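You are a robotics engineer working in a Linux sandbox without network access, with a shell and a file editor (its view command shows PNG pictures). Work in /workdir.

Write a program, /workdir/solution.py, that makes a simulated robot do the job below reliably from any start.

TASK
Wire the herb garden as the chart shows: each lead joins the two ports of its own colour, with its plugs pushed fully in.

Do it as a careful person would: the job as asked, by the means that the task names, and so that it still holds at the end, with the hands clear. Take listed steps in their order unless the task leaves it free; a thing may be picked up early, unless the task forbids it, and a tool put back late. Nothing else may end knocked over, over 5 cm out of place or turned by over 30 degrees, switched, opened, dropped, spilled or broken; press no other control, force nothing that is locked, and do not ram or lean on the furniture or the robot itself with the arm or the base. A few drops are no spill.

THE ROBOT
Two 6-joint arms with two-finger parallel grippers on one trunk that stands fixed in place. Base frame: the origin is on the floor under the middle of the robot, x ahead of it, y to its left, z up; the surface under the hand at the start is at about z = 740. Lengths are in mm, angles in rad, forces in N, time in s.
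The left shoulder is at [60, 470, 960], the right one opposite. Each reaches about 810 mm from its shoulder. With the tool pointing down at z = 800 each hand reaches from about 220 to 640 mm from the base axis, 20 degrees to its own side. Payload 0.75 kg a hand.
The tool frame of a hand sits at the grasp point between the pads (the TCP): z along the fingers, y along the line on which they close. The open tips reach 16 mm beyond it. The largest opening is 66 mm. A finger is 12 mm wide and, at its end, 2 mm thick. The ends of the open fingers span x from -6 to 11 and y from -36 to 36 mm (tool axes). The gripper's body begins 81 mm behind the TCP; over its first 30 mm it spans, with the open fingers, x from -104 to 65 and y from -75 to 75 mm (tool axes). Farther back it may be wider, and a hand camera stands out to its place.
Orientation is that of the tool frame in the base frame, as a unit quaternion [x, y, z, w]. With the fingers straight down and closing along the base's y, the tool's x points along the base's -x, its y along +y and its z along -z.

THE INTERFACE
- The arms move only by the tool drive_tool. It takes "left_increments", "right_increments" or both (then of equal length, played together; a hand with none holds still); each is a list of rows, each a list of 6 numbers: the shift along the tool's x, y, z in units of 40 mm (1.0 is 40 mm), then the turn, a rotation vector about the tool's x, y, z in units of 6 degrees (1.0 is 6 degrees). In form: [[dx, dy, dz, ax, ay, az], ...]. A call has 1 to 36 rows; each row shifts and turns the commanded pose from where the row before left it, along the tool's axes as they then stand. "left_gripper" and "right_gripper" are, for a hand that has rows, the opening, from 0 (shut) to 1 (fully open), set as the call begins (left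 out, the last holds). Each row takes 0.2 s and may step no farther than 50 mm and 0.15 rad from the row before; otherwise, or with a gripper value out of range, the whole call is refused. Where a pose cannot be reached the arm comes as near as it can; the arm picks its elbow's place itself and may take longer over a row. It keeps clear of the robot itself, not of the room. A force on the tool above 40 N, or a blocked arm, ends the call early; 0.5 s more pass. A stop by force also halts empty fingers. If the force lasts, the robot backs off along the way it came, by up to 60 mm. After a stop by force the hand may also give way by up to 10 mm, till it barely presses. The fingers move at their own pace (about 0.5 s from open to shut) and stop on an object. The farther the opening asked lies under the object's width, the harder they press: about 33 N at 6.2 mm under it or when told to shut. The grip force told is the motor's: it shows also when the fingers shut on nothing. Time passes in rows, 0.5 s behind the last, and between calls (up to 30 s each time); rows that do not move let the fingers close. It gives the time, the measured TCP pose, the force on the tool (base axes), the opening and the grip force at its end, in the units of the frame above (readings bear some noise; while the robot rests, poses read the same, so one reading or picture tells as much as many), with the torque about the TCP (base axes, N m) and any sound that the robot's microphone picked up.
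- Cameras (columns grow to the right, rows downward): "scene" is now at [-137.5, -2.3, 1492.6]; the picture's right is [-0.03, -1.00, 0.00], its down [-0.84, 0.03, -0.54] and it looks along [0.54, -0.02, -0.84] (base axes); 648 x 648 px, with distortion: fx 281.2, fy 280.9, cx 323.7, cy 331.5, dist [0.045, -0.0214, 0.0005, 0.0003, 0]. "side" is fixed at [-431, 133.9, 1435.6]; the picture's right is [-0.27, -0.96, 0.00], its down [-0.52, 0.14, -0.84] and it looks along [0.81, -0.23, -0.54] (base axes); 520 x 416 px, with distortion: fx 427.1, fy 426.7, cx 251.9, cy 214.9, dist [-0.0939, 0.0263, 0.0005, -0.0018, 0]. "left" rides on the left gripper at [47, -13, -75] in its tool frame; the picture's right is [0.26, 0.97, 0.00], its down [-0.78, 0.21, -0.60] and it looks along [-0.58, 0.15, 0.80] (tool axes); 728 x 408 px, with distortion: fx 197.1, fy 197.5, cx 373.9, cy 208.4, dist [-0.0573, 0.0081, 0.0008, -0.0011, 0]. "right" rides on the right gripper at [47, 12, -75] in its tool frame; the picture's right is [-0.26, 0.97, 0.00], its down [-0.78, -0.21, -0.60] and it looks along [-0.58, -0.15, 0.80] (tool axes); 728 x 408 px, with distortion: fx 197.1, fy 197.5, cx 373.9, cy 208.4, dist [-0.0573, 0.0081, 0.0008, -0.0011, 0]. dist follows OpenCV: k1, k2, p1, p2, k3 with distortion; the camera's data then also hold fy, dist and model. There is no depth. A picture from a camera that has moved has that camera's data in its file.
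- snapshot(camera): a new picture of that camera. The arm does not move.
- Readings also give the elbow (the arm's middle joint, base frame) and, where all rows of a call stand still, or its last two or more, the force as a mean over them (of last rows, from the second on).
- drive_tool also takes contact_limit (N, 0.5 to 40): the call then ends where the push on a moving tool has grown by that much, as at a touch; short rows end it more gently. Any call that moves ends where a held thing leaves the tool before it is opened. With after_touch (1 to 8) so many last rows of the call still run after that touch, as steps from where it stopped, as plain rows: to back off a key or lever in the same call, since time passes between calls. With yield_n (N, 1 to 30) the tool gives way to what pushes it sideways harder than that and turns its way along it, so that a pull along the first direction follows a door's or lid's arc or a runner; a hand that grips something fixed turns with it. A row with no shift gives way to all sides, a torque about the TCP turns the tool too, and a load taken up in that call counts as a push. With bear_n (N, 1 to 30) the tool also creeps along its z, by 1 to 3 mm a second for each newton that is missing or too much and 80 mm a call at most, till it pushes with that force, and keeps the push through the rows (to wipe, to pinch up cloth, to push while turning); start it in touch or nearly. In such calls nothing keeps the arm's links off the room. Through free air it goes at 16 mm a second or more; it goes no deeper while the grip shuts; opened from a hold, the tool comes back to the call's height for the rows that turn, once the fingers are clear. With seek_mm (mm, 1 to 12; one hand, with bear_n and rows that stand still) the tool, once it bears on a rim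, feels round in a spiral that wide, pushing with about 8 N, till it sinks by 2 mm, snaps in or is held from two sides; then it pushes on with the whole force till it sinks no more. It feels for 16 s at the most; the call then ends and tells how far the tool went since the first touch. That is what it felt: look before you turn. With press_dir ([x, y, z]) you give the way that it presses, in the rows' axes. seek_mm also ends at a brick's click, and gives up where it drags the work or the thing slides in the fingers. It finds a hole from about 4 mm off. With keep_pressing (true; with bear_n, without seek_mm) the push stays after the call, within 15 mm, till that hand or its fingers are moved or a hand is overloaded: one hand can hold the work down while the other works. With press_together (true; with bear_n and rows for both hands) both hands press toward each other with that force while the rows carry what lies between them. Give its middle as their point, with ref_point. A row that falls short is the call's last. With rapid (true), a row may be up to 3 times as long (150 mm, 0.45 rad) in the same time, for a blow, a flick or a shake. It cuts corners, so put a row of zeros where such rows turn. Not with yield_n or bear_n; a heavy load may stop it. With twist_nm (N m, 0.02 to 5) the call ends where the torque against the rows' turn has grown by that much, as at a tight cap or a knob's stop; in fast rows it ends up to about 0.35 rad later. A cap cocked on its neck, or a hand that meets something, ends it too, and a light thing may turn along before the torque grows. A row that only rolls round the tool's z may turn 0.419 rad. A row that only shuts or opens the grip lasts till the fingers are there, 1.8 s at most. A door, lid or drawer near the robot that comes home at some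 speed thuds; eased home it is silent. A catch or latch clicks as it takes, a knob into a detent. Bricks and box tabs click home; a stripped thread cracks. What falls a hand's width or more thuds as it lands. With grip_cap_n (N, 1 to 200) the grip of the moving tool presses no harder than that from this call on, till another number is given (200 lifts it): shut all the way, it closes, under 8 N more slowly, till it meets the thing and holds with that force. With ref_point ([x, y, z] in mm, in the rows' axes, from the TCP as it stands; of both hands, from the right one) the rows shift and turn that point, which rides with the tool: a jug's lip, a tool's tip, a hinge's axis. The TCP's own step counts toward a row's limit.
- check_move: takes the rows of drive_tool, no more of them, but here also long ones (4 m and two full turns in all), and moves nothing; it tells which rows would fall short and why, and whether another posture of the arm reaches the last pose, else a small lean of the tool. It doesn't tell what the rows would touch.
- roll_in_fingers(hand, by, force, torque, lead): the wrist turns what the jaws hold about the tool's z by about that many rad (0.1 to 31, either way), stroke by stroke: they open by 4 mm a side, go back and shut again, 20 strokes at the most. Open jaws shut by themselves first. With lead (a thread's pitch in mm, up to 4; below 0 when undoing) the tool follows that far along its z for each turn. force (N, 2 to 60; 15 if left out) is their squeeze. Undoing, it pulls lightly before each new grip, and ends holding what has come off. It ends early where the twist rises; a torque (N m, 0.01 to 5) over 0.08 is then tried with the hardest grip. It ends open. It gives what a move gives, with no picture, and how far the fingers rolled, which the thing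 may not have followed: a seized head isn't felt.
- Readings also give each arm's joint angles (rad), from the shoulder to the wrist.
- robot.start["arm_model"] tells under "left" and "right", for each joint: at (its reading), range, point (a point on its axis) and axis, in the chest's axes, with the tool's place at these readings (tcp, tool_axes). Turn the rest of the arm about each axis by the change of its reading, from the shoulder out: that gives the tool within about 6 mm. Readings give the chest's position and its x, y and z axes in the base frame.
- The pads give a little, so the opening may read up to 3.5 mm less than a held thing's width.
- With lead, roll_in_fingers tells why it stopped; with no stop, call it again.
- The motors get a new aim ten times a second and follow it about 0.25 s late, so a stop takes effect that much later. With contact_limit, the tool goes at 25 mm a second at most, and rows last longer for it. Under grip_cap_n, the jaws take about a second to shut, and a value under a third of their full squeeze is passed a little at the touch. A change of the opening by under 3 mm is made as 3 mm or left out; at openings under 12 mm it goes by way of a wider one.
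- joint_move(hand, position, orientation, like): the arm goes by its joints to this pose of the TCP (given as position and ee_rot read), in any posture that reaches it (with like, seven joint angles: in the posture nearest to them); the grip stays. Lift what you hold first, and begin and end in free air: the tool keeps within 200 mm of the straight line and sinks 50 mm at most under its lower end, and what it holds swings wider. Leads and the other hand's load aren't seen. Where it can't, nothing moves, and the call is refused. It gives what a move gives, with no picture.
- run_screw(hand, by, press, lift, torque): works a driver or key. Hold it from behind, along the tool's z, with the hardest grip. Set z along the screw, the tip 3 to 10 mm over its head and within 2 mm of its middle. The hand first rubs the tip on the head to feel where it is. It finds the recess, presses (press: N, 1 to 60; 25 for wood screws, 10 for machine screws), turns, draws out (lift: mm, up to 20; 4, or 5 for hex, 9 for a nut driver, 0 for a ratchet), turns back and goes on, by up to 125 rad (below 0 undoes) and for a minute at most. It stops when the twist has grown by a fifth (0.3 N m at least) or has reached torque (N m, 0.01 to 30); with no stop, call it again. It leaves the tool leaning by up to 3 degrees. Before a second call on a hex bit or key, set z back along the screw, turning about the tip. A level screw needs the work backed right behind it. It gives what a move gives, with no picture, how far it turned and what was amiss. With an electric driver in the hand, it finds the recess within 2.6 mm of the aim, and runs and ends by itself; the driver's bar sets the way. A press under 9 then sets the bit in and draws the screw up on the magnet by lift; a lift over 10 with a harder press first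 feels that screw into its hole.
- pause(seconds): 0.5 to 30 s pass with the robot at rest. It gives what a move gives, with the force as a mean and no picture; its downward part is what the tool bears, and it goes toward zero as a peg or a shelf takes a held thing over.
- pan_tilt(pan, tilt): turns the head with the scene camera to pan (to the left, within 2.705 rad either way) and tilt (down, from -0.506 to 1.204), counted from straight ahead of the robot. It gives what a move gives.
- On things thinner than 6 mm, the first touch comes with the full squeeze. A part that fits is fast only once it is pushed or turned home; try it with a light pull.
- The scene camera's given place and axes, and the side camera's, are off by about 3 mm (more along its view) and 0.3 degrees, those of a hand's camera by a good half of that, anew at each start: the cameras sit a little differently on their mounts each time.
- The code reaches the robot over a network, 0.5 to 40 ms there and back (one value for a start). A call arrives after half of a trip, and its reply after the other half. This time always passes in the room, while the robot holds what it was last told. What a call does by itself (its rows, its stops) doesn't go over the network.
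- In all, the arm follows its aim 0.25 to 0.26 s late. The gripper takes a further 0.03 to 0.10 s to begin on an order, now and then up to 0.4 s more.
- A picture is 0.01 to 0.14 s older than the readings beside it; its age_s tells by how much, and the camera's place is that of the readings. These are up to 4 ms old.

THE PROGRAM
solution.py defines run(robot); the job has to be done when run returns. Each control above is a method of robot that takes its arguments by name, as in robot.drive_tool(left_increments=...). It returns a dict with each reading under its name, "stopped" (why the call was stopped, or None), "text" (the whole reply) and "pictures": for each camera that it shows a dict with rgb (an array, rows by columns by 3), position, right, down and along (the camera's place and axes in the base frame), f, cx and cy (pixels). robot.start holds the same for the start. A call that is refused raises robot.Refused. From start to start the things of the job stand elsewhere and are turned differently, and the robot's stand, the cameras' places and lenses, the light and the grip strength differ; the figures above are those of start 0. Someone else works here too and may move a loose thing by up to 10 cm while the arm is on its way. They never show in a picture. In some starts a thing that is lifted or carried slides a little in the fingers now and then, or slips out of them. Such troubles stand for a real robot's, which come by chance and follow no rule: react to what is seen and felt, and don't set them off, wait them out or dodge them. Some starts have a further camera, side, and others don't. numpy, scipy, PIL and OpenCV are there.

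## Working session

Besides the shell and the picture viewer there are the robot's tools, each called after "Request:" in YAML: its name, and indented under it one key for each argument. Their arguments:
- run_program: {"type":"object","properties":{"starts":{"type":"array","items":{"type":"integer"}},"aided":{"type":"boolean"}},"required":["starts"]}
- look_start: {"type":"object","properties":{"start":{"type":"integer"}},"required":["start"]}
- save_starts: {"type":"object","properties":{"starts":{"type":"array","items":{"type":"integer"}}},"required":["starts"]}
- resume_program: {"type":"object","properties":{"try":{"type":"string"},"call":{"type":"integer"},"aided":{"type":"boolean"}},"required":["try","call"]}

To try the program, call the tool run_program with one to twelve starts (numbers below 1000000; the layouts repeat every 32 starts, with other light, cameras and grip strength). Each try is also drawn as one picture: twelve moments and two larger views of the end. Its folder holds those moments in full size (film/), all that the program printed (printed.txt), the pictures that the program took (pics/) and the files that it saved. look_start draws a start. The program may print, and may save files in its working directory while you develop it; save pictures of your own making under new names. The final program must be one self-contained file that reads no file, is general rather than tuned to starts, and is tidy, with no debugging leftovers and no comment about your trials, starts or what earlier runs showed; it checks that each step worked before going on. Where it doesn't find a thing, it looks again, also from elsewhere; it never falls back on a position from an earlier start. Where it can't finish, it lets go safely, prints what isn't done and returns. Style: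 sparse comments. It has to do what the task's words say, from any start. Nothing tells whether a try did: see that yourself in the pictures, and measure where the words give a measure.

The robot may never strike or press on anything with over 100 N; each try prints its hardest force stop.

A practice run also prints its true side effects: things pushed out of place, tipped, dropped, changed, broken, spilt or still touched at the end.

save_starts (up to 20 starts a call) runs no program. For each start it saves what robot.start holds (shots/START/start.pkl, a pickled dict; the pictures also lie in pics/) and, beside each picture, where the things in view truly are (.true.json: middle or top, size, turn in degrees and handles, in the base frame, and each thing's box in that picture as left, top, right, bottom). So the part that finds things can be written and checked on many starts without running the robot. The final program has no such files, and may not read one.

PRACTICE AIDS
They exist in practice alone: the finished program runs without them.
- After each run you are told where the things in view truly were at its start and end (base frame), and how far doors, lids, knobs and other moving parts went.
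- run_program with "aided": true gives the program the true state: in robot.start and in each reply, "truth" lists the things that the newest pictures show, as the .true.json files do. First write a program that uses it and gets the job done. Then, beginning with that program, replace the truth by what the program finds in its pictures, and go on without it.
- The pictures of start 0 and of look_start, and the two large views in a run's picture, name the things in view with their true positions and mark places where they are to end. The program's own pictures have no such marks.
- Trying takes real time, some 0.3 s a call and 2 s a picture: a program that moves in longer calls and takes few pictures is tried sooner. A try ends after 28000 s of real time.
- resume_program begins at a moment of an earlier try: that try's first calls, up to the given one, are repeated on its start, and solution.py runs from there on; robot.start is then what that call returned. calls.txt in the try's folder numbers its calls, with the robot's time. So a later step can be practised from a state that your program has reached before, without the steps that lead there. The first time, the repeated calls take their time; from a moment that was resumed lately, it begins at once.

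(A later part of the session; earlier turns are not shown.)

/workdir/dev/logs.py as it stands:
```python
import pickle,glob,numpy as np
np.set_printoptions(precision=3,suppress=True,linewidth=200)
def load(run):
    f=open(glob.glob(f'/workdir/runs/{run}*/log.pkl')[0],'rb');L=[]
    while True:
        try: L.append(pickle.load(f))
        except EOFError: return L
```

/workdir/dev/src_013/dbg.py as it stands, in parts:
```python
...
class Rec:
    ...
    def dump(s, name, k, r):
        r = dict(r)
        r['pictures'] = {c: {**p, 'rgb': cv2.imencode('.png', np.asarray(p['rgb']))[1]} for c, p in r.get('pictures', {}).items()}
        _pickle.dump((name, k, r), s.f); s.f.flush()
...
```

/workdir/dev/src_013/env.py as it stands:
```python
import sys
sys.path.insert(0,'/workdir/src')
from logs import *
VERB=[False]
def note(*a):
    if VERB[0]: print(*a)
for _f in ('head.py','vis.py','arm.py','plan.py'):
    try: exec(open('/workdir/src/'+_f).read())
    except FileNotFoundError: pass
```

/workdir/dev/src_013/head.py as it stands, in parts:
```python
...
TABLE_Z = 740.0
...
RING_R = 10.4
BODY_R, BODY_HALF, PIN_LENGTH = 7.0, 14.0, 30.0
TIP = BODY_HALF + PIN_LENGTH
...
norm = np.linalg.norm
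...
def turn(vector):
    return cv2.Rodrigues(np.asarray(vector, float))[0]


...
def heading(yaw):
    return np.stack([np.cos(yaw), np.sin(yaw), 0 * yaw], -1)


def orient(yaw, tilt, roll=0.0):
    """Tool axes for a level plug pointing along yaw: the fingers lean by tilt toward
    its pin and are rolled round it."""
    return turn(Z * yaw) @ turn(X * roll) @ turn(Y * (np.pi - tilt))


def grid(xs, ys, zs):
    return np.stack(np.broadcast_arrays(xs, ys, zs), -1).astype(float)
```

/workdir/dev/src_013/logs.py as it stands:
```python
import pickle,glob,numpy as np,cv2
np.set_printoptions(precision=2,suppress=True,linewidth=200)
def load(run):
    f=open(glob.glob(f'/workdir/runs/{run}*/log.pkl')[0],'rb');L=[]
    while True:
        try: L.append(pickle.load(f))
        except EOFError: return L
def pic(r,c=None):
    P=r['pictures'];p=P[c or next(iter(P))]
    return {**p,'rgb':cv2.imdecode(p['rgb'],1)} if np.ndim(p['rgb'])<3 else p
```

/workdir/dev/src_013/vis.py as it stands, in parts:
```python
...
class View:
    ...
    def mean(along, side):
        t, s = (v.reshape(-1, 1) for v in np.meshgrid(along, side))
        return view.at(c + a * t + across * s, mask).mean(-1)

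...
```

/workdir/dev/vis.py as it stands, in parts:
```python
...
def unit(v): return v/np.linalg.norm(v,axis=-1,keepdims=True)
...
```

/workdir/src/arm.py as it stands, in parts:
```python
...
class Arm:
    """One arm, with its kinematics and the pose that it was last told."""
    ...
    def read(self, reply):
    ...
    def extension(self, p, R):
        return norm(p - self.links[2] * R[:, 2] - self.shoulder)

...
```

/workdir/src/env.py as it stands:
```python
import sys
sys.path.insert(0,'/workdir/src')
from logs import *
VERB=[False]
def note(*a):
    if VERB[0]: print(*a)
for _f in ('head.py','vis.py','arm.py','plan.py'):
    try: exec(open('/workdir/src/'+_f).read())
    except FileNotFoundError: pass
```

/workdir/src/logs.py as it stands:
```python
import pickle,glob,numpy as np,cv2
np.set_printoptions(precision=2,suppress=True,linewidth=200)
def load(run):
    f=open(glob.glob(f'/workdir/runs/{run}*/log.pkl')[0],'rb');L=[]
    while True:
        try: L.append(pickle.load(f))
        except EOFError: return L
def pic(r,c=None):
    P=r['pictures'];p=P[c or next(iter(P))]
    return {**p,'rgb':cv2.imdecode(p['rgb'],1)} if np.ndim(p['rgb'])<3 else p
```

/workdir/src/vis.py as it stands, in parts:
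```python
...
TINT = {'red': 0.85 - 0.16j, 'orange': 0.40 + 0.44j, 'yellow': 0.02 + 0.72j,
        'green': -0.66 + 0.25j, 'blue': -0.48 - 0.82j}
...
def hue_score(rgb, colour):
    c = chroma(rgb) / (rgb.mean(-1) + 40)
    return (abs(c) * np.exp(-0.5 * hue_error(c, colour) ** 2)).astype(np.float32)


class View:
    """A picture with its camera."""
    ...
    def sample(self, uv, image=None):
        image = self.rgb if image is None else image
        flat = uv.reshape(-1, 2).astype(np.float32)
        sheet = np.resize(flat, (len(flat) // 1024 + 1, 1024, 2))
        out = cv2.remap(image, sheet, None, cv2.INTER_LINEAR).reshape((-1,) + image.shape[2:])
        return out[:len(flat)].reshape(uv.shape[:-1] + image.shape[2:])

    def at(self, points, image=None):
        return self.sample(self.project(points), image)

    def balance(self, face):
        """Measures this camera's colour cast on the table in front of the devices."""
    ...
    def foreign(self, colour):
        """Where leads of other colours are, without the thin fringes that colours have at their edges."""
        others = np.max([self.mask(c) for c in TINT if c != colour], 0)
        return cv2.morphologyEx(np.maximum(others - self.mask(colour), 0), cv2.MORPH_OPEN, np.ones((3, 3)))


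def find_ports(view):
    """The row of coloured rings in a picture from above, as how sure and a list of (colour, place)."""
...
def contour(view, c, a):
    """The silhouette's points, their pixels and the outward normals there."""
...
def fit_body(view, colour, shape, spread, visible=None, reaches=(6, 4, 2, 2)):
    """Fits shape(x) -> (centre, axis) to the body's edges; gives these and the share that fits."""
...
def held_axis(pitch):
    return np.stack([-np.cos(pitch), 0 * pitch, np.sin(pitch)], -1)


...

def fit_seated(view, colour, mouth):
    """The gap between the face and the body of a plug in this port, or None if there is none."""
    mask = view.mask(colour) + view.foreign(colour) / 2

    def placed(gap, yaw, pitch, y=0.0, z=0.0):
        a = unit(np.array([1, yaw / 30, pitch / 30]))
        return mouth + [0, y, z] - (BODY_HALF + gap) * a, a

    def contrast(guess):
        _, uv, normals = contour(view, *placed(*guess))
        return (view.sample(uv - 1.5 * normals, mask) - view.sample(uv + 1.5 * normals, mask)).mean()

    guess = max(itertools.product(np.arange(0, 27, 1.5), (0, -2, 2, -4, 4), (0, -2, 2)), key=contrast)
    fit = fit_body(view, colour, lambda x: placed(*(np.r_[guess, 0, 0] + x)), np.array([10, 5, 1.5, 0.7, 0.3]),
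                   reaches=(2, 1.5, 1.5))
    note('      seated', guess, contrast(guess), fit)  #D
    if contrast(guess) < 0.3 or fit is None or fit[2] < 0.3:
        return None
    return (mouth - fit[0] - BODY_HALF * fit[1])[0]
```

View /workdir/dev/v.png

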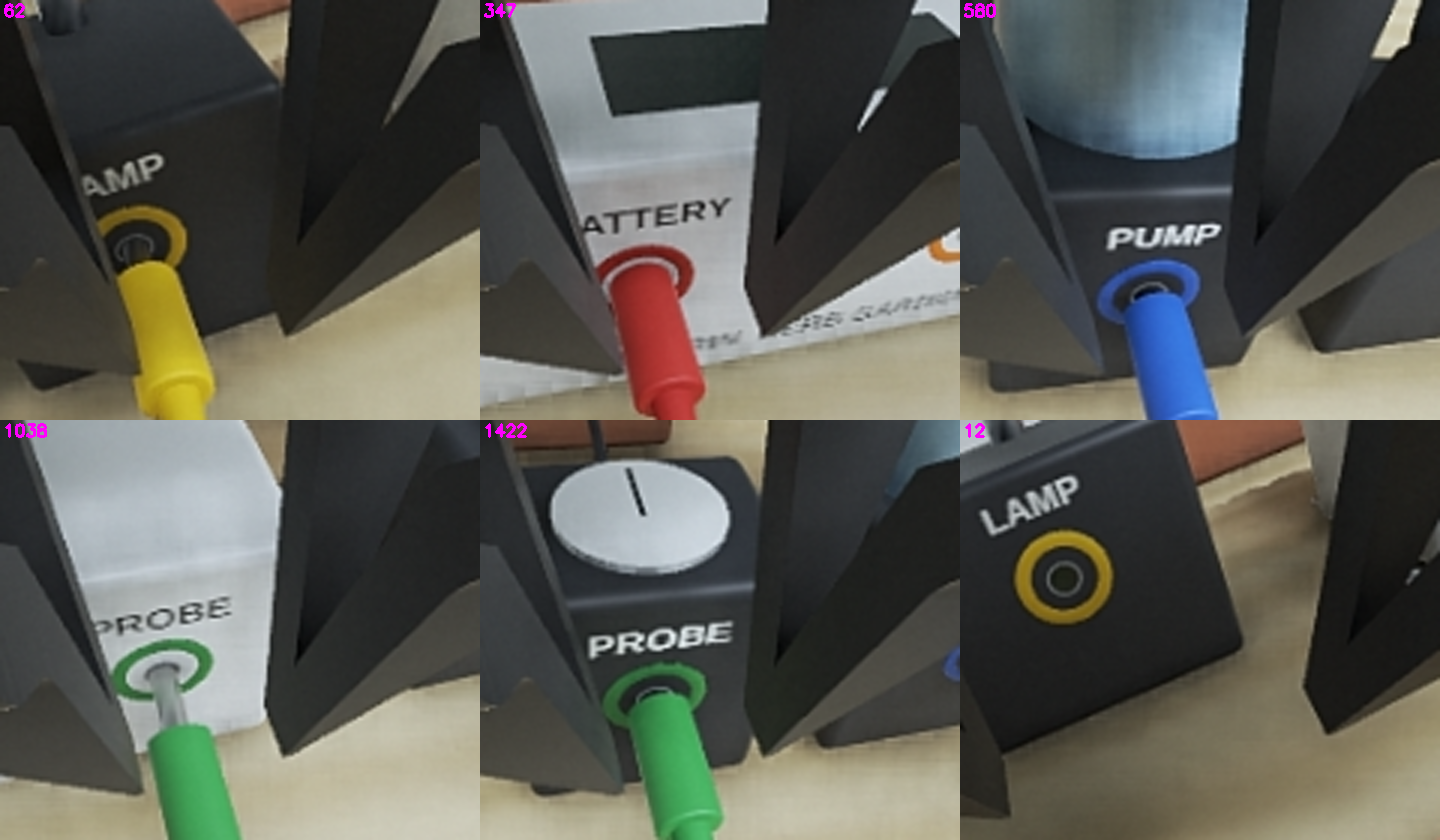

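```bash
cd /workdir/src && python3 - <<'E'
s=open('vis.py').read()
old=s[s.index('def fit_seated'):]
new='''def fit_seated(view, colour, mouth):
    """A plug in the port near mouth: the gap between its body and the face, and the true mouth; or None."""
    def placed(gap, yaw, pitch, y=0.0, z=0.0):
        a = unit(np.array([1, yaw / 30, pitch / 30]))
        return mouth + [0, y, z] - (BODY_HALF + gap) * a, a

    def contrast(guess):
        _, uv, normals = contour(view, *placed(*guess))
        return (view.sample(uv - 1.5 * normals, mask) - view.sample(uv + 1.5 * normals, mask)).mean()

    angle, score = np.linspace(-0.2, np.pi + 0.2, 30), hue_score(view.rgb, colour)
    arch, mask = grid(0, np.cos(angle), np.sin(angle)), view.mask(colour) + view.foreign(colour) / 2
    for span in (12, 1.2):
        g = np.linspace(-span, span, 25)
        mouths = mouth + grid(0, g, g[:, None]).reshape(-1, 1, 3)
        match = sum(weight * view.at(mouths + arch * (RING_R + r), score).mean(1)
                    for r, weight in ((-2.5, -0.5), (-0.9, 0.5), (0.9, 0.5), (2.5, -0.5)))
        mouth = mouths[match.argmax(), 0]
    guess = max(itertools.product(np.arange(0, 27, 1.5), (0, -2, 2, -4, 4), (0, -2, 2)), key=contrast)
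    fit = fit_body(view, colour, lambda x: placed(*(np.r_[guess, 0, 0] + x)), np.array([10, 5, 1.5, 0.7, 0.3]),
                   reaches=(2, 1.5, 1.5))
    note('      seated', match.max(), mouth, guess, contrast(guess), fit)  #D
    if match.max() < 0.06 or contrast(guess) < 0.3 or fit is None or fit[2] < 0.3:
        return None
    return (mouth - fit[0] - BODY_HALF * fit[1])[0], mouth
'''
open('vis.py','w').write(s.replace(old,new))
E
cat > t6.py <<'E'
from env import *
import time
L=load('013');VERB[0]=True
wood={'right':View(pic(L[10][2])).balance(448)}
for n,c,m,g in ((62,'yellow',[456.6,61.9,776.6],12),(347,'red',[457,-111.7,777.6],0),(580,'blue',[458,-434.4,779],5),(1038,'green',[457.5,-239,778],17),(1422,'green',[458,-345,778],4),(12,'yellow',[456.6,61.9,776.6],None)):
  for dx in (0,-4):
    v=View(pic(L[n][2]),wood['right']);m=np.array(m)+[dx,0,0];t=time.time()
    print(n,c,'true',g,'est',fit_seated(v,c,m),round(time.time()-t,2))
E
python3 t6.py
```

```text
      seated 0.18571812 [456.6  59.8 773.3] (np.float64(10.5), 0, 0) 0.66808677 (array([430.66,  60.04, 772.2 ]), array([ 1.  , -0.01,  0.04]), np.float64(0.453125))
62 yellow true 12 est (np.float64(11.958087217918115), array([456.6,  59.8, 773.3])) 0.18
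      seated 0.18972155 [452.6  60.3 776.4] (np.float64(10.5), 0, 0) 0.61269355 (array([428.88,  60.06, 774.36]), array([ 1.  , -0.  ,  0.08]), np.float64(0.640625))
62 yellow true 12 est (np.float64(9.77145632978038), array([452.6,  60.3, 776.4])) 0.14
      seated 0.4400614 [ 457.  -114.   774.3] (np.float64(1.5), 0, 0) 0.82722974 (array([ 441.26, -113.74,  775.  ]), array([1.  , 0.01, 0.01]), np.float64(0.84375))
347 red true 0 est (np.float64(1.7451506584423342), array([ 457. , -114. ,  774.3])) 0.13
      seated 0.44291174 [ 453.  -113.1  778.7] (np.float64(0.0), 0, 0) 0.81602395 (array([ 439.8 , -113.34,  777.22]), array([ 1.  ,  0.01, -0.  ]), np.float64(0.84375))
347 red true 0 est (np.float64(-0.7986723361124053), array([ 453. , -113.1,  778.7])) 0.12
      seated 0.25208604 [ 458.  -437.5  772.6] (np.float64(4.5), 0, -2) 0.6743577 (array([ 435.04, -435.85,  777.97]), array([ 1.  , -0.03, -0.09]), np.float64(0.71875))
580 blue true 5 est (np.float64(9.016180750071818), array([ 458. , -437.5,  772.6])) 0.15
      seated 0.27501512 [ 454.  -435.7  777.8] (np.float64(4.5), 0, 0) 0.7594243 (array([ 434.64, -435.69,  778.36]), array([ 1.  , -0.01, -0.02]), np.float64(0.78125))
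580 blue true 5 est (np.float64(5.360681282556461), array([ 454. , -435.7,  777.8])) 0.13
      seated 0.27720615 [ 457.5 -239.5  770.7] (np.float64(19.5), 0, 0) 0.79956925 (array([ 421.46, -238.35,  777.  ]), array([ 0.99, -0.03, -0.17]), np.float64(0.875))
1038 green true 17 est (np.float64(22.249667854265166), array([ 457.5, -239.5,  770.7])) 0.14
      seated 0.3022567 [ 453.5 -238.6  776.4] (np.float64(18.0), 0, 0) 0.9003415 (array([ 421.3 , -238.38,  776.77]), array([ 1.  , -0.  , -0.01]), np.float64(0.90625))
1038 green true 17 est (np.float64(18.19836437885268), array([ 453.5, -238.6,  776.4])) 0.12
      seated 0.1781433 [ 458.  -346.3  771.8] (np.float64(4.5), 0, -2) 0.63654244 (array([ 435.33, -344.79,  777.88]), array([ 1.  , -0.  , -0.08]), np.float64(0.78125))
1422 green true 4 est (np.float64(8.712953271081938), array([ 458. , -346.3,  771.8])) 0.14
      seated 0.19538024 [ 454.  -344.9  777. ] (np.float64(4.5), 0, -2) 0.76611173 (array([ 434.98, -344.65,  778.38]), array([ 1.  , -0.  , -0.07]), np.float64(0.78125))
1422 green true 4 est (np.float64(5.04996893660992), array([ 454. , -344.9,  777. ])) 0.11
      seated 0.35316342 [456.6  62.7 776. ] (np.float64(25.5), -4, 2) 0.072868556 None
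12 yellow true None est None 0.09
      seated 0.3618096 [452.6  61.9 776.7] (np.float64(25.5), 4, 2) 0.0628445 None
12 yellow true None est None 0.1
```

```bash
cd /workdir/src && python3 - <<'E'
s=open('vis.py').read()
old=s[s.index('def fit_seated'):]
new='''def find_arch(view, colour, mouth):
    """The middle of a ring of which only the upper half shows, or None."""
    angle, score = np.linspace(-0.2, np.pi + 0.2, 30), hue_score(view.rgb, colour)
    arch, upward = grid(0, np.cos(angle), np.sin(angle)), unit(np.cross(mouth - view.p, Y))
    for span in (12, 1.2):
        g = np.linspace(-span, span, 25)[:, None]
        mouths = (mouth + g * Y + g[:, None] * upward).reshape(-1, 1, 3)
        match = sum(weight * view.at(mouths + arch * (RING_R + r), score).mean(1)
                    for r, weight in ((-2.5, -0.5), (-0.9, 0.5), (0.9, 0.5), (2.5, -0.5)))
        mouth = mouths[match.argmax(), 0]
    note('      arch', match.max(), mouth)  #D
    return mouth if match.max() > 0.06 else None


def fit_seated(view, colour, mouth):
    """The gap between the face and the body of a plug in this port, or None if there is none."""
    mask, ray = view.mask(colour) + view.foreign(colour) / 2, unit(mouth - view.p)

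    def placed(gap, yaw, pitch, farther=0.0, y=0.0):
        a = unit(np.array([1, yaw / 30, pitch / 30]))
        return mouth + farther * ray + y * Y - (BODY_HALF + gap) * a, a

    def contrast(guess):
        _, uv, normals = contour(view, *placed(*guess))
        return (view.sample(uv - 1.5 * normals, mask) - view.sample(uv + 1.5 * normals, mask)).mean()

    guess = max(itertools.product(np.arange(0, 27, 1.5), (0, -2, 2, -4, 4), (0, -2, 2)), key=contrast)
    fit = fit_body(view, colour, lambda x: placed(*(np.r_[guess, 0, 0] + x)), np.array([10, 5, 1.5, 3, 0.7]),
                   reaches=(2, 1.5, 1.5))
    note('      seated', guess, contrast(guess), fit)  #D
    if contrast(guess) < 0.3 or fit is None or fit[2] < 0.3:
        return None
    across = np.cross(ray, Y)
    return (mouth - fit[0]) @ across / (fit[1] @ across) - BODY_HALF
'''
open('vis.py','w').write(s.replace(old,new))
E
sed -i "s/fit_seated(v,c,m),round/fit_seated(v,c,find_arch(v,c,m)),round/; s/for dx in (0,-4)/for dx in (0,-4,-8)/" t6.py
python3 t6.py | grep -v '^ '; python3 t6.py | grep  '^ ' | head -12
```

```text
62 yellow true 12 est 10.38063003097384 0.17
62 yellow true 12 est 10.453098917561874 0.17
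62 yellow true 12 est 10.160807011134917 0.17
347 red true 0 est 0.41010432715933476 0.13
347 red true 0 est 0.24636279442001552 0.13
347 red true 0 est 0.393184619873983 0.14
580 blue true 5 est 4.9397509727001605 0.13
580 blue true 5 est 5.220969116881001 0.13
580 blue true 5 est 4.328161491032617 0.13
1038 green true 17 est 18.26511032063543 0.13
1038 green true 17 est 17.908135468711336 0.14
1038 green true 17 est 16.803222723717244 0.12
1422 green true 4 est 4.828010807873465 0.12
1422 green true 4 est 4.7014831518543545 0.12
1422 green true 4 est 3.751161569404708 0.12
12 yellow true None est None 0.1
12 yellow true None est None 0.11
12 yellow true None est None 0.1
      arch 0.18697174 [454.73  60.   774.52]
      seated (np.float64(10.5), 0, 2) 0.6546185 (array([429.78,  60.07, 773.3 ]), array([ 1.  , -0.01,  0.07]), np.float64(0.609375))
      arch 0.19012682 [452.46  60.3  776.45]
      seated (np.float64(10.5), 0, 0) 0.61493087 (array([429.24,  60.08, 773.99]), array([ 1.  , -0.  ,  0.05]), np.float64(0.640625))
      arch 0.20080785 [448.24  60.6  780.17]
      seated (np.float64(9.0), 2, 0) 0.507452 (array([429.22,  60.07, 774.03]), array([ 1.  , -0.  ,  0.06]), np.float64(0.640625))
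      arch 0.4454727 [ 455.3  -113.6   776.21]
      seated (np.float64(0.0), 0, 2) 0.84576344 (array([ 441.  , -113.69,  775.3 ]), array([1.  , 0.02, 0.06]), np.float64(0.84375))
      arch 0.44541287 [ 453.63 -113.2   778.09]
      seated (np.float64(0.0), 0, 2) 0.82125866 (array([ 440.96, -113.68,  775.34]), array([1.  , 0.02, 0.06]), np.float64(0.84375))
      arch 0.42511782 [ 450.56 -112.3   781.51]
      seated (np.float64(0.0), 0, -2) 0.6407939 (array([ 440.27, -113.44,  776.57]), array([ 1.  ,  0.01, -0.02]), np.float64(0.84375))
```

```bash
cd /workdir/src && cat > plan.py <<'E'

# ---------------------------------------------------------------- planning

TRAVEL_Z = TABLE_Z + 88
CLEAR_OF_FACE = 125.0
PLATFORM_X, PLATFORM_Z = 170.0, 845.0
MARGIN = 5.0
PAD_X, FINGER_END = 5.0, 20.0
TILTS = np.radians([30, 25, 37])


@dataclass(eq=False)
class Port:
    colour: str
    place: np.ndarray
    filled: bool = False
    home: bool = False
    pushes: int = 0


@dataclass(eq=False)
class Plug:
    colour: str
    centre: np.ndarray
    yaw: float


@dataclass
class Held:
    """A plug between the fingers, in tool axes."""
    centre: np.ndarray
    pitch: float

    @property
    def tip(self):
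        return self.centre + TIP * held_axis(self.pitch)

    def pose(self, mouth, roll):
        """The hand's pose that puts the tip at the mouth, pointing along x."""
        R = orient(0, self.pitch, roll)
        return mouth - R @ self.tip, R


def usual_hold(tilt):
    return Held(np.array([PAD_X, 0, FINGER_END - 4]), tilt)


@dataclass
class Grasp:
    arm: Arm
    tilt: float
    roll: float
    along: float = -2.0
    side: float = 0.0
    opening: float = 25.0

    def pose(self, centre, yaw):
        """The hand round a lying plug, with a fingertip on the table."""
        R = orient(yaw, self.tilt, self.roll)
        tips = grid(np.array([[-1], [11]]), np.array([-1, 1]) * (self.opening / 2 + 1), FINGER_END)
        depth = ((tips @ R[2]).min() + BODY_R - PAD_X * R[2, 0]) / R[2, 2]
        return centre + self.along * heading(yaw) - R @ [PAD_X, self.side, depth], R

    def up(self, yaw):
        return turn(Z * yaw) @ turn(X * self.roll) @ Z


@dataclass
class Entry:
    """A hand and its posture for pushing a plug into a port."""
    cost: float
    arm: Arm
    tilt: float
    roll: float


def hand_hull(opening):
    """Points on the outside of the fingers, the gripper's body, its cameras and the wrist."""
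    points = [(x, side * (opening / 2 + 2 + 33 * min(k, 1)), FINGER_END - 55 * k)
              for k in np.arange(0, 1.6, 0.125) for side in (-1, 1) for x in (-1 - 9 * k, 11 + 4 * k)]
    for box in (((-20, 20), (-75, 75), (-81, -111)), ((30, 65), (-30, 30), (-62, -100)),
                ((-104,), (-25, 25), (-88, -140)), ((-45, 45), (-45, 45), (-220,))):
        points += itertools.product(*box)
    return np.array(points)


class Planner:
    """Chooses hands and postures, with places as the scene camera sees them."""

    def __init__(self, arms, ports):
        self.arms, self.ports = arms, ports
        self.face = ports[0].place[0]
        self.entries = {}

    def room(self, P, ports):
        """How far these points keep from plugs in those ports."""
        offsets = [P - port.place for port in ports]
        return min((norm(d - np.clip(d[:, :1], -40, 0) * X, axis=1).min() - BODY_R for d in offsets), default=99)

    def clearance(self, p, R, opening):
        P = p + hand_hull(opening) @ R.T
        ahead, height = self.face - P[:, 0], P[:, 2] - TABLE_Z
        gaps = [np.maximum(ahead, height - 65), np.maximum(ahead + 8, height - 165), ahead + 25,
                np.maximum(P[:, 0] - PLATFORM_X, P[:, 2] - PLATFORM_Z)]
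        return min(np.min(gaps), self.room(P, [port for port in self.ports if port.filled]))

    def entry(self, arm, port, tilt):
        neighbours = [p for p in self.ports if p.filled and 0 < norm(p.place - port.place) < 70]
        key = arm, port, round(tilt, 3), *neighbours
        if key not in self.entries:
            best = Entry(np.inf, arm, tilt, 0.0)
            for roll in np.radians([0, 6, -6, 12, -12, 18, -18, 24, -24, 30, -30]):
                p, R = usual_hold(tilt).pose(port.place, roll)
                home = p + X * PIN_LENGTH
                cost = (max(arm.strain(q, R) for q in (p - X * 30, home + X * 12, self.gate(p, R)[0]))
                        + 12 * abs(roll) + 40 * max(abs(roll) - 0.33, 0) + 20 * abs(tilt - TILTS[0])
                        + max(arm.extension(home, R) - 470, 0) ** 2 / 300
                        + 3 * max(4 - self.room(home + hand_hull(20) @ R.T, neighbours), 0))
                if cost < best.cost:
                    best = Entry(cost, arm, tilt, roll)
            self.entries[key] = best
        return self.entries[key]

    def ways_in(self, port):
        """The entries to a port that are nearly as good as the best, best first."""
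        ways = sorted((self.entry(arm, port, tilt) for arm in self.arms for tilt in TILTS), key=lambda e: e.cost)
        return [way for way in ways if way.cost < ways[0].cost + 16]

    def gate(self, p, R):
        """A pose from which p is reached in a straight line, and in which the hand may swing freely."""
        return np.array([min(p[0], self.face - CLEAR_OF_FACE), p[1], max(p[2], TRAVEL_Z)]), R

    def grasp_cost(self, grasp, centre, yaw):
        p, R = grasp.pose(centre, yaw)
        strain = grasp.arm.strain(p, R)
        if not np.isfinite(strain):
            return np.inf
        for q in (p + Y * 10 + X * 6, p - Y * 10 + X * 6, self.gate(p + 60 * grasp.up(yaw), R)[0]):
            if not np.isfinite(grasp.arm.strain(q, R)):
                return np.inf
        gap = self.clearance(p, R, grasp.opening)
        return (0.5 * strain + 22 * abs(grasp.roll) + 0.25 * max(MARGIN + 8 - gap, 0)
                + 100 * max(MARGIN - gap, 0))

    def direct(self, plug, port):
        """The cheapest way from the table straight into the port, as cost, grasp and entry; or None."""
        best, ways = (45, None, None), self.ways_in(port)
        for entry in ways:
            cost = entry.cost - ways[0].cost
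            for roll in np.radians([0, 8, -8, 15, -15]) if cost < best[0] else []:
                grasp = Grasp(entry.arm, entry.tilt, roll)
                total = cost + self.grasp_cost(grasp, plug.centre, plug.yaw)
                if total < best[0]:
                    best = total, grasp, entry
        return best if best[1] else None

    def any_grasp(self, plug):
        """The best grasp that will do for moving a plug on the table."""
        best = 2000, None
        for arm, tilt, roll in itertools.product(self.arms, np.radians([15, 0, 30, -15]),
                                                 np.radians([0, 10, -10, 18, -18, 26, -26, 34, -34])):
            grasp = Grasp(arm, tilt, roll, along=0.0, opening=25.0 if abs(roll) < 0.4 else 22.0)
            cost = self.grasp_cost(grasp, plug.centre, plug.yaw) + 25 * abs(tilt * roll) + 3 * abs(tilt - 0.3)
            if cost < best[0]:
                best = cost, grasp
        return best[1]

    def free_spot(self, view, plug, grasp, port, avoid=()):
        """Where to lay a held plug so that it can be taken well for this port: a Plug, or None."""
        xs = np.arange(max(self.face - 220, PLATFORM_X + 90), self.face - 99, 8.0)
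        ys = np.arange(-620, 480, 10.0)
        centres = grid(xs[:, None], ys, TABLE_Z + BODY_R).reshape(-1, 1, 3)
        yaws = np.radians(np.arange(-135, 136, 22.5))
        a = heading(yaws)
        busy = np.minimum(3 * np.max([view.mask(c, False) * (0.3 if c == plug.colour else 1) for c in TINT], 0), 1)
        cost = 0.0
        for along, side in itertools.product(range(-24, 49, 6), range(-24, 25, 6)):
            weight = 1.0 if abs(along) < 19 and abs(side) < 19 else 0.3 if abs(side) < 13 else 0.05
            cost = cost + weight * view.at(centres + along * a + side * np.cross(Z, a) - 3 * Z, busy)
        cost = 4 * cost + norm(centres - plug.centre, axis=-1) / 60 + 1.5 * (1 - a @ heading(plug.yaw))
        cost += np.maximum(centres[..., 0] - self.face + 140, 0) / 12 + norm(centres - port.place, axis=-1) / 100
        cost[(centres + TIP * a)[..., 0] < self.face - 245] = np.inf
        for place in avoid:
            cost[norm(centres[:, 0] - place, axis=-1) < 35] += 20
        for end in (p for p in self.ports if p.colour == plug.colour and p.filled):
            slack = max(norm(plug.centre - end.place), norm(port.place - end.place) + 170)
            cost[norm(centres[:, 0] - end.place, axis=-1) > slack] = np.inf

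        def within(arm, tilt, reach):
            wrist = centres - a * 210 * np.sin(tilt) + Z * 210 * np.cos(tilt)
            return norm(wrist - arm.shoulder, axis=-1) < reach

        cost[~within(grasp.arm, grasp.tilt, 590)] = np.inf
        cost += 40 * ~np.any([within(way.arm, way.tilt, 575) for way in self.ways_in(port)], 0)
        level = Grasp(grasp.arm, grasp.tilt, 0.0, grasp.along)
        best = np.inf, None
        for k in np.argsort(cost, axis=None)[:250]:
            i, j = np.unravel_index(k, cost.shape)
            if cost[i, j] >= best[0]:
                break
            spot = Plug(plug.colour, centres[i, 0], yaws[j])
            total = cost[i, j] + 0.3 * self.grasp_cost(level, spot.centre, spot.yaw)
            if total < best[0]:
                onward = self.direct(spot, port)
                total += 0.5 * onward[0] if onward else 50
            if total < best[0]:
                best = total, spot
        note('   spot', best)  #D
        return best[1]
E
cat > t7.py <<'E'
from env import *
class R: pass
for s in range(32):
    st=pickle.load(open(f'../shots/{s}/start.pkl','rb'));r=R();r.start=st
    try: found=pickle.load(open(f'/tmp/ports{s}.pkl','rb'))
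    except:
        v=View(st['pictures']['scene']);v.balance(500);found=find_ports(v)[1];pickle.dump(found,open(f'/tmp/ports{s}.pkl','wb'))
    ports=sorted([Port(*f) for f in found],key=lambda p:p.place[1]);arms=[Arm(r,'left'),Arm(r,'right')];P=Planner(arms,ports);o=[]
    for p in ports:
        for q in ports:q.filled=False
        e=P.ways_in(p)[0]
        for q in ports:q.filled=True
        f=P.ways_in(p)[0]
        d=lambda e:'%s%.0f/%.0f:%.0f'%(e.arm.name[0].upper(),*np.degrees([e.tilt,abs(e.roll)]),e.cost)
        o.append(d(e)+('>'+d(f) if f.cost>e.cost+1 else ''))
    print(s,P.face,ports[0].place[1],' '.join(o))
E
python3 t7.py
```

```text
0 448.0 -526.0 R30/12:3 R30/12:4 R30/6:1 R30/0:0 R30/0:0 R30/0:0 R30/0:0 R30/0:1 L30/0:1 L30/0:0
1 559.0 -426.0 R30/12:4 R30/6:1 R30/0:0 R30/12:3 R37/12:7 R37/18:13 R37/24:24>R30/18:31 L37/18:16 L30/0:1 L30/6:1
2 514.0 -434.0 R30/18:4 R30/6:1 R30/0:0 R30/0:0 R30/12:3 R30/18:6 R37/18:13>R30/18:14 L30/18:8 L30/0:0 L30/6:1
3 559.0 -480.0 R30/18:4 R30/12:3 R30/0:1 R30/0:0 R30/6:3 R37/12:6 R37/18:11>R30/18:12 R37/18:22 L30/12:5 L30/0:0
4 510.0 -700.0 R30/0:0 R30/12:4 R30/6:1 R30/0:0 R30/0:0 R30/12:3 R30/18:5>R37/12:7 R37/18:13 L30/18:7 L30/6:1
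5 514.0 -430.0 R30/18:4 R30/6:1 R30/0:0 R30/0:0 R30/12:3 R30/18:6 R37/18:14>R30/18:15 L30/18:8 L30/0:0 L30/6:1
6 504.0 -478.0 R30/18:4 R30/12:3 R30/0:1 R30/0:0 R30/0:0 R30/6:2 R30/18:4 R37/18:10 L30/0:0 L30/0:0
7 510.0 -540.0 R30/12:3 R30/18:4 R30/6:2 R30/0:0 R30/0:0 R30/0:0 R30/0:1 R30/12:4 L30/18:5 L30/0:0
8 502.0 -426.0 R30/12:3 R30/6:1 R30/0:0 R30/0:0 R30/6:2 R30/18:5 R37/18:11 L30/18:6 L30/0:0 L30/6:1
9 558.0 -378.0 R30/12:3 R30/0:0 R30/0:0 R37/12:8 R37/18:14>R30/18:16 L37/24:24>R37/18:29 L37/18:13 L37/12:8 L30/0:0 L30/6:2
10 462.0 -536.0 R30/12:3 R30/18:4 R30/6:2 R30/0:1 R30/0:0 R30/0:0 R30/0:0 R30/0:0 R30/6:1 L30/0:0
11 507.0 -432.0 R30/18:4 R30/6:1 R30/0:0 R30/0:0 R30/6:2 R30/18:5>R30/12:6 R37/18:12 L30/18:7 L30/0:0 L30/6:1
12 565.0 -436.0 R30/18:4 R30/6:1 R30/0:0 R30/0:0 R30/12:3 R37/12:8 R37/18:13>R30/18:15 R37/24:25>R30/18:30 L37/18:18 L30/6:1
13 508.0 -424.0 R30/12:3 R30/6:1 R30/0:0 R30/0:0 R30/12:3 R30/18:6 R37/18:13>L30/18:16 L30/18:6 L30/0:0 L30/6:1
14 510.0 -428.0 R30/12:4 R30/6:1 R30/0:0 R30/0:0 R30/12:3 R30/18:6 R37/18:14 L30/18:7 L30/0:0 L30/6:1
15 558.0 -480.0 R30/18:4 R30/12:3 R30/0:1 R30/0:0 R30/6:3 R37/12:6 R37/18:11 R37/18:22>R30/18:25 L30/12:4 L30/0:0
16 503.0 -428.0 R30/12:4 R30/6:1 R30/0:0 R30/0:0 R30/6:2 R30/18:5 R37/18:11>L37/18:15 L30/18:6 L30/0:0 L30/6:1
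17 508.0 -432.0 R30/18:4 R30/6:1 R30/0:0 R30/0:0 R30/6:2 R30/18:5>R30/12:6 R37/18:12 L30/18:7 L30/0:0 L30/6:1
18 500.0 -434.0 R30/18:4 R30/6:1 R30/0:0 R30/0:0 R30/6:2 R30/18:4 R37/18:10 L30/18:7 L30/0:0 L30/6:1
19 514.0 -430.0 R30/18:4 R30/6:1 R30/0:0 R30/0:0 R30/12:3 R30/18:6 R37/18:14>R30/18:15 L30/18:8 L30/0:0 L30/6:1
20 556.0 -478.0 R30/18:4 R30/12:3 R30/0:1 R30/0:0 R30/6:2 R37/12:6 R37/18:11 R37/18:21>R30/18:26 L30/12:4 L30/0:0
21 556.0 -480.0 R30/18:4 R30/12:3 R30/0:1 R30/0:0 R30/6:3 R37/12:6 R37/18:11 R37/18:21>R30/18:25 L30/12:4 L30/0:0
22 558.0 -378.0 R30/12:3 R30/0:0 R30/0:0 R37/12:8 R37/18:14 L37/24:25>L37/18:27 L37/18:13>L30/18:15 L37/12:8 L30/0:0 L30/6:2
23 512.0 -430.0 R30/18:4 R30/6:1 R30/0:0 R30/0:0 R30/12:3 R30/18:6 R37/18:14>R30/18:15 L30/18:7 L30/0:0 L30/6:1
24 508.0 -434.0 R30/18:4 R30/6:1 R30/0:0 R30/0:0 R30/6:2 R30/18:5 R37/18:11>R30/18:14 L30/18:7 L30/0:0 L30/6:1
25 510.0 -428.0 R30/12:4 R30/6:1 R30/0:0 R30/0:0 R30/6:2 R30/18:5 R37/18:12 L30/18:7 L30/0:0 L30/6:1
26 556.0 -428.0 R30/18:4 R30/6:1 R30/0:0 R30/6:3 R37/12:7 R37/18:11>R30/18:13 R37/24:22>R30/18:26 L37/18:16 L30/0:1 L30/6:1
27 470.0 -538.0 R30/12:3 R30/18:4 R30/6:2 R30/0:0 R30/0:0 R30/0:0 R30/0:0 R30/6:2 L30/6:2 L30/0:0
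28 458.0 -530.0 R30/12:3 R30/18:4 R30/6:1 R30/0:0 R30/0:0 R30/0:0 R30/0:0 R30/6:1 L30/6:1 L30/0:0
29 554.0 -382.0 R30/12:3 R30/0:1 R30/0:0 R37/12:8 R37/18:13>R37/12:16 R37/24:25>R37/18:26 L37/18:13>L30/18:15 L37/12:8 L30/0:0 L30/6:2
30 558.0 -528.0 R30/12:3 R30/12:4 R30/6:1 R30/0:0 R30/0:0 R30/6:2 R30/12:6 R37/18:10 L37/18:10 L30/0:0
31 502.0 -428.0 R30/12:4 R30/6:1 R30/0:0 R30/0:0 R30/6:2 R30/18:4 R37/18:11 L30/18:6 L30/0:0 L30/6:1
```

```bash
cd /workdir/src && rm /tmp/ports4.pkl; python3 t7.py | sed -n 5p; python3 - <<'E'
from env import *
L=load('013')
for n in range(36,48):
    name,k,r=L[n]
    print(n,name,round(r['time'],1),list(r['pictures']),[t['centre'] for t in r.get('truth',[]) if t['name']=='yellow plug'],r.get('heard'))
print(L[36][2].keys())
print(L[0][2]['truth'][:2])
print([(n,r['heard']) for n,(a,k,r) in enumerate(L) if r.get('heard')])
E
```

```text
4 510.0 -700.0 R30/0:0 R30/12:4 R30/6:1 R30/0:0 R30/0:0 R30/12:3 R30/18:5>R37/12:7 R37/18:13 L30/18:7 L30/6:1
36 drive_tool 46.8 [] [[395.0, 64.0, 784.0], [326.0, -270.0, 747.0]] None
37 drive_tool 48.3 [] [[413.0, 65.0, 783.0], [326.0, -270.0, 747.0]] NoneTraceback (most recent call last):
  File "<stdin>", line 5, in <module>
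KeyError: 'time'
```

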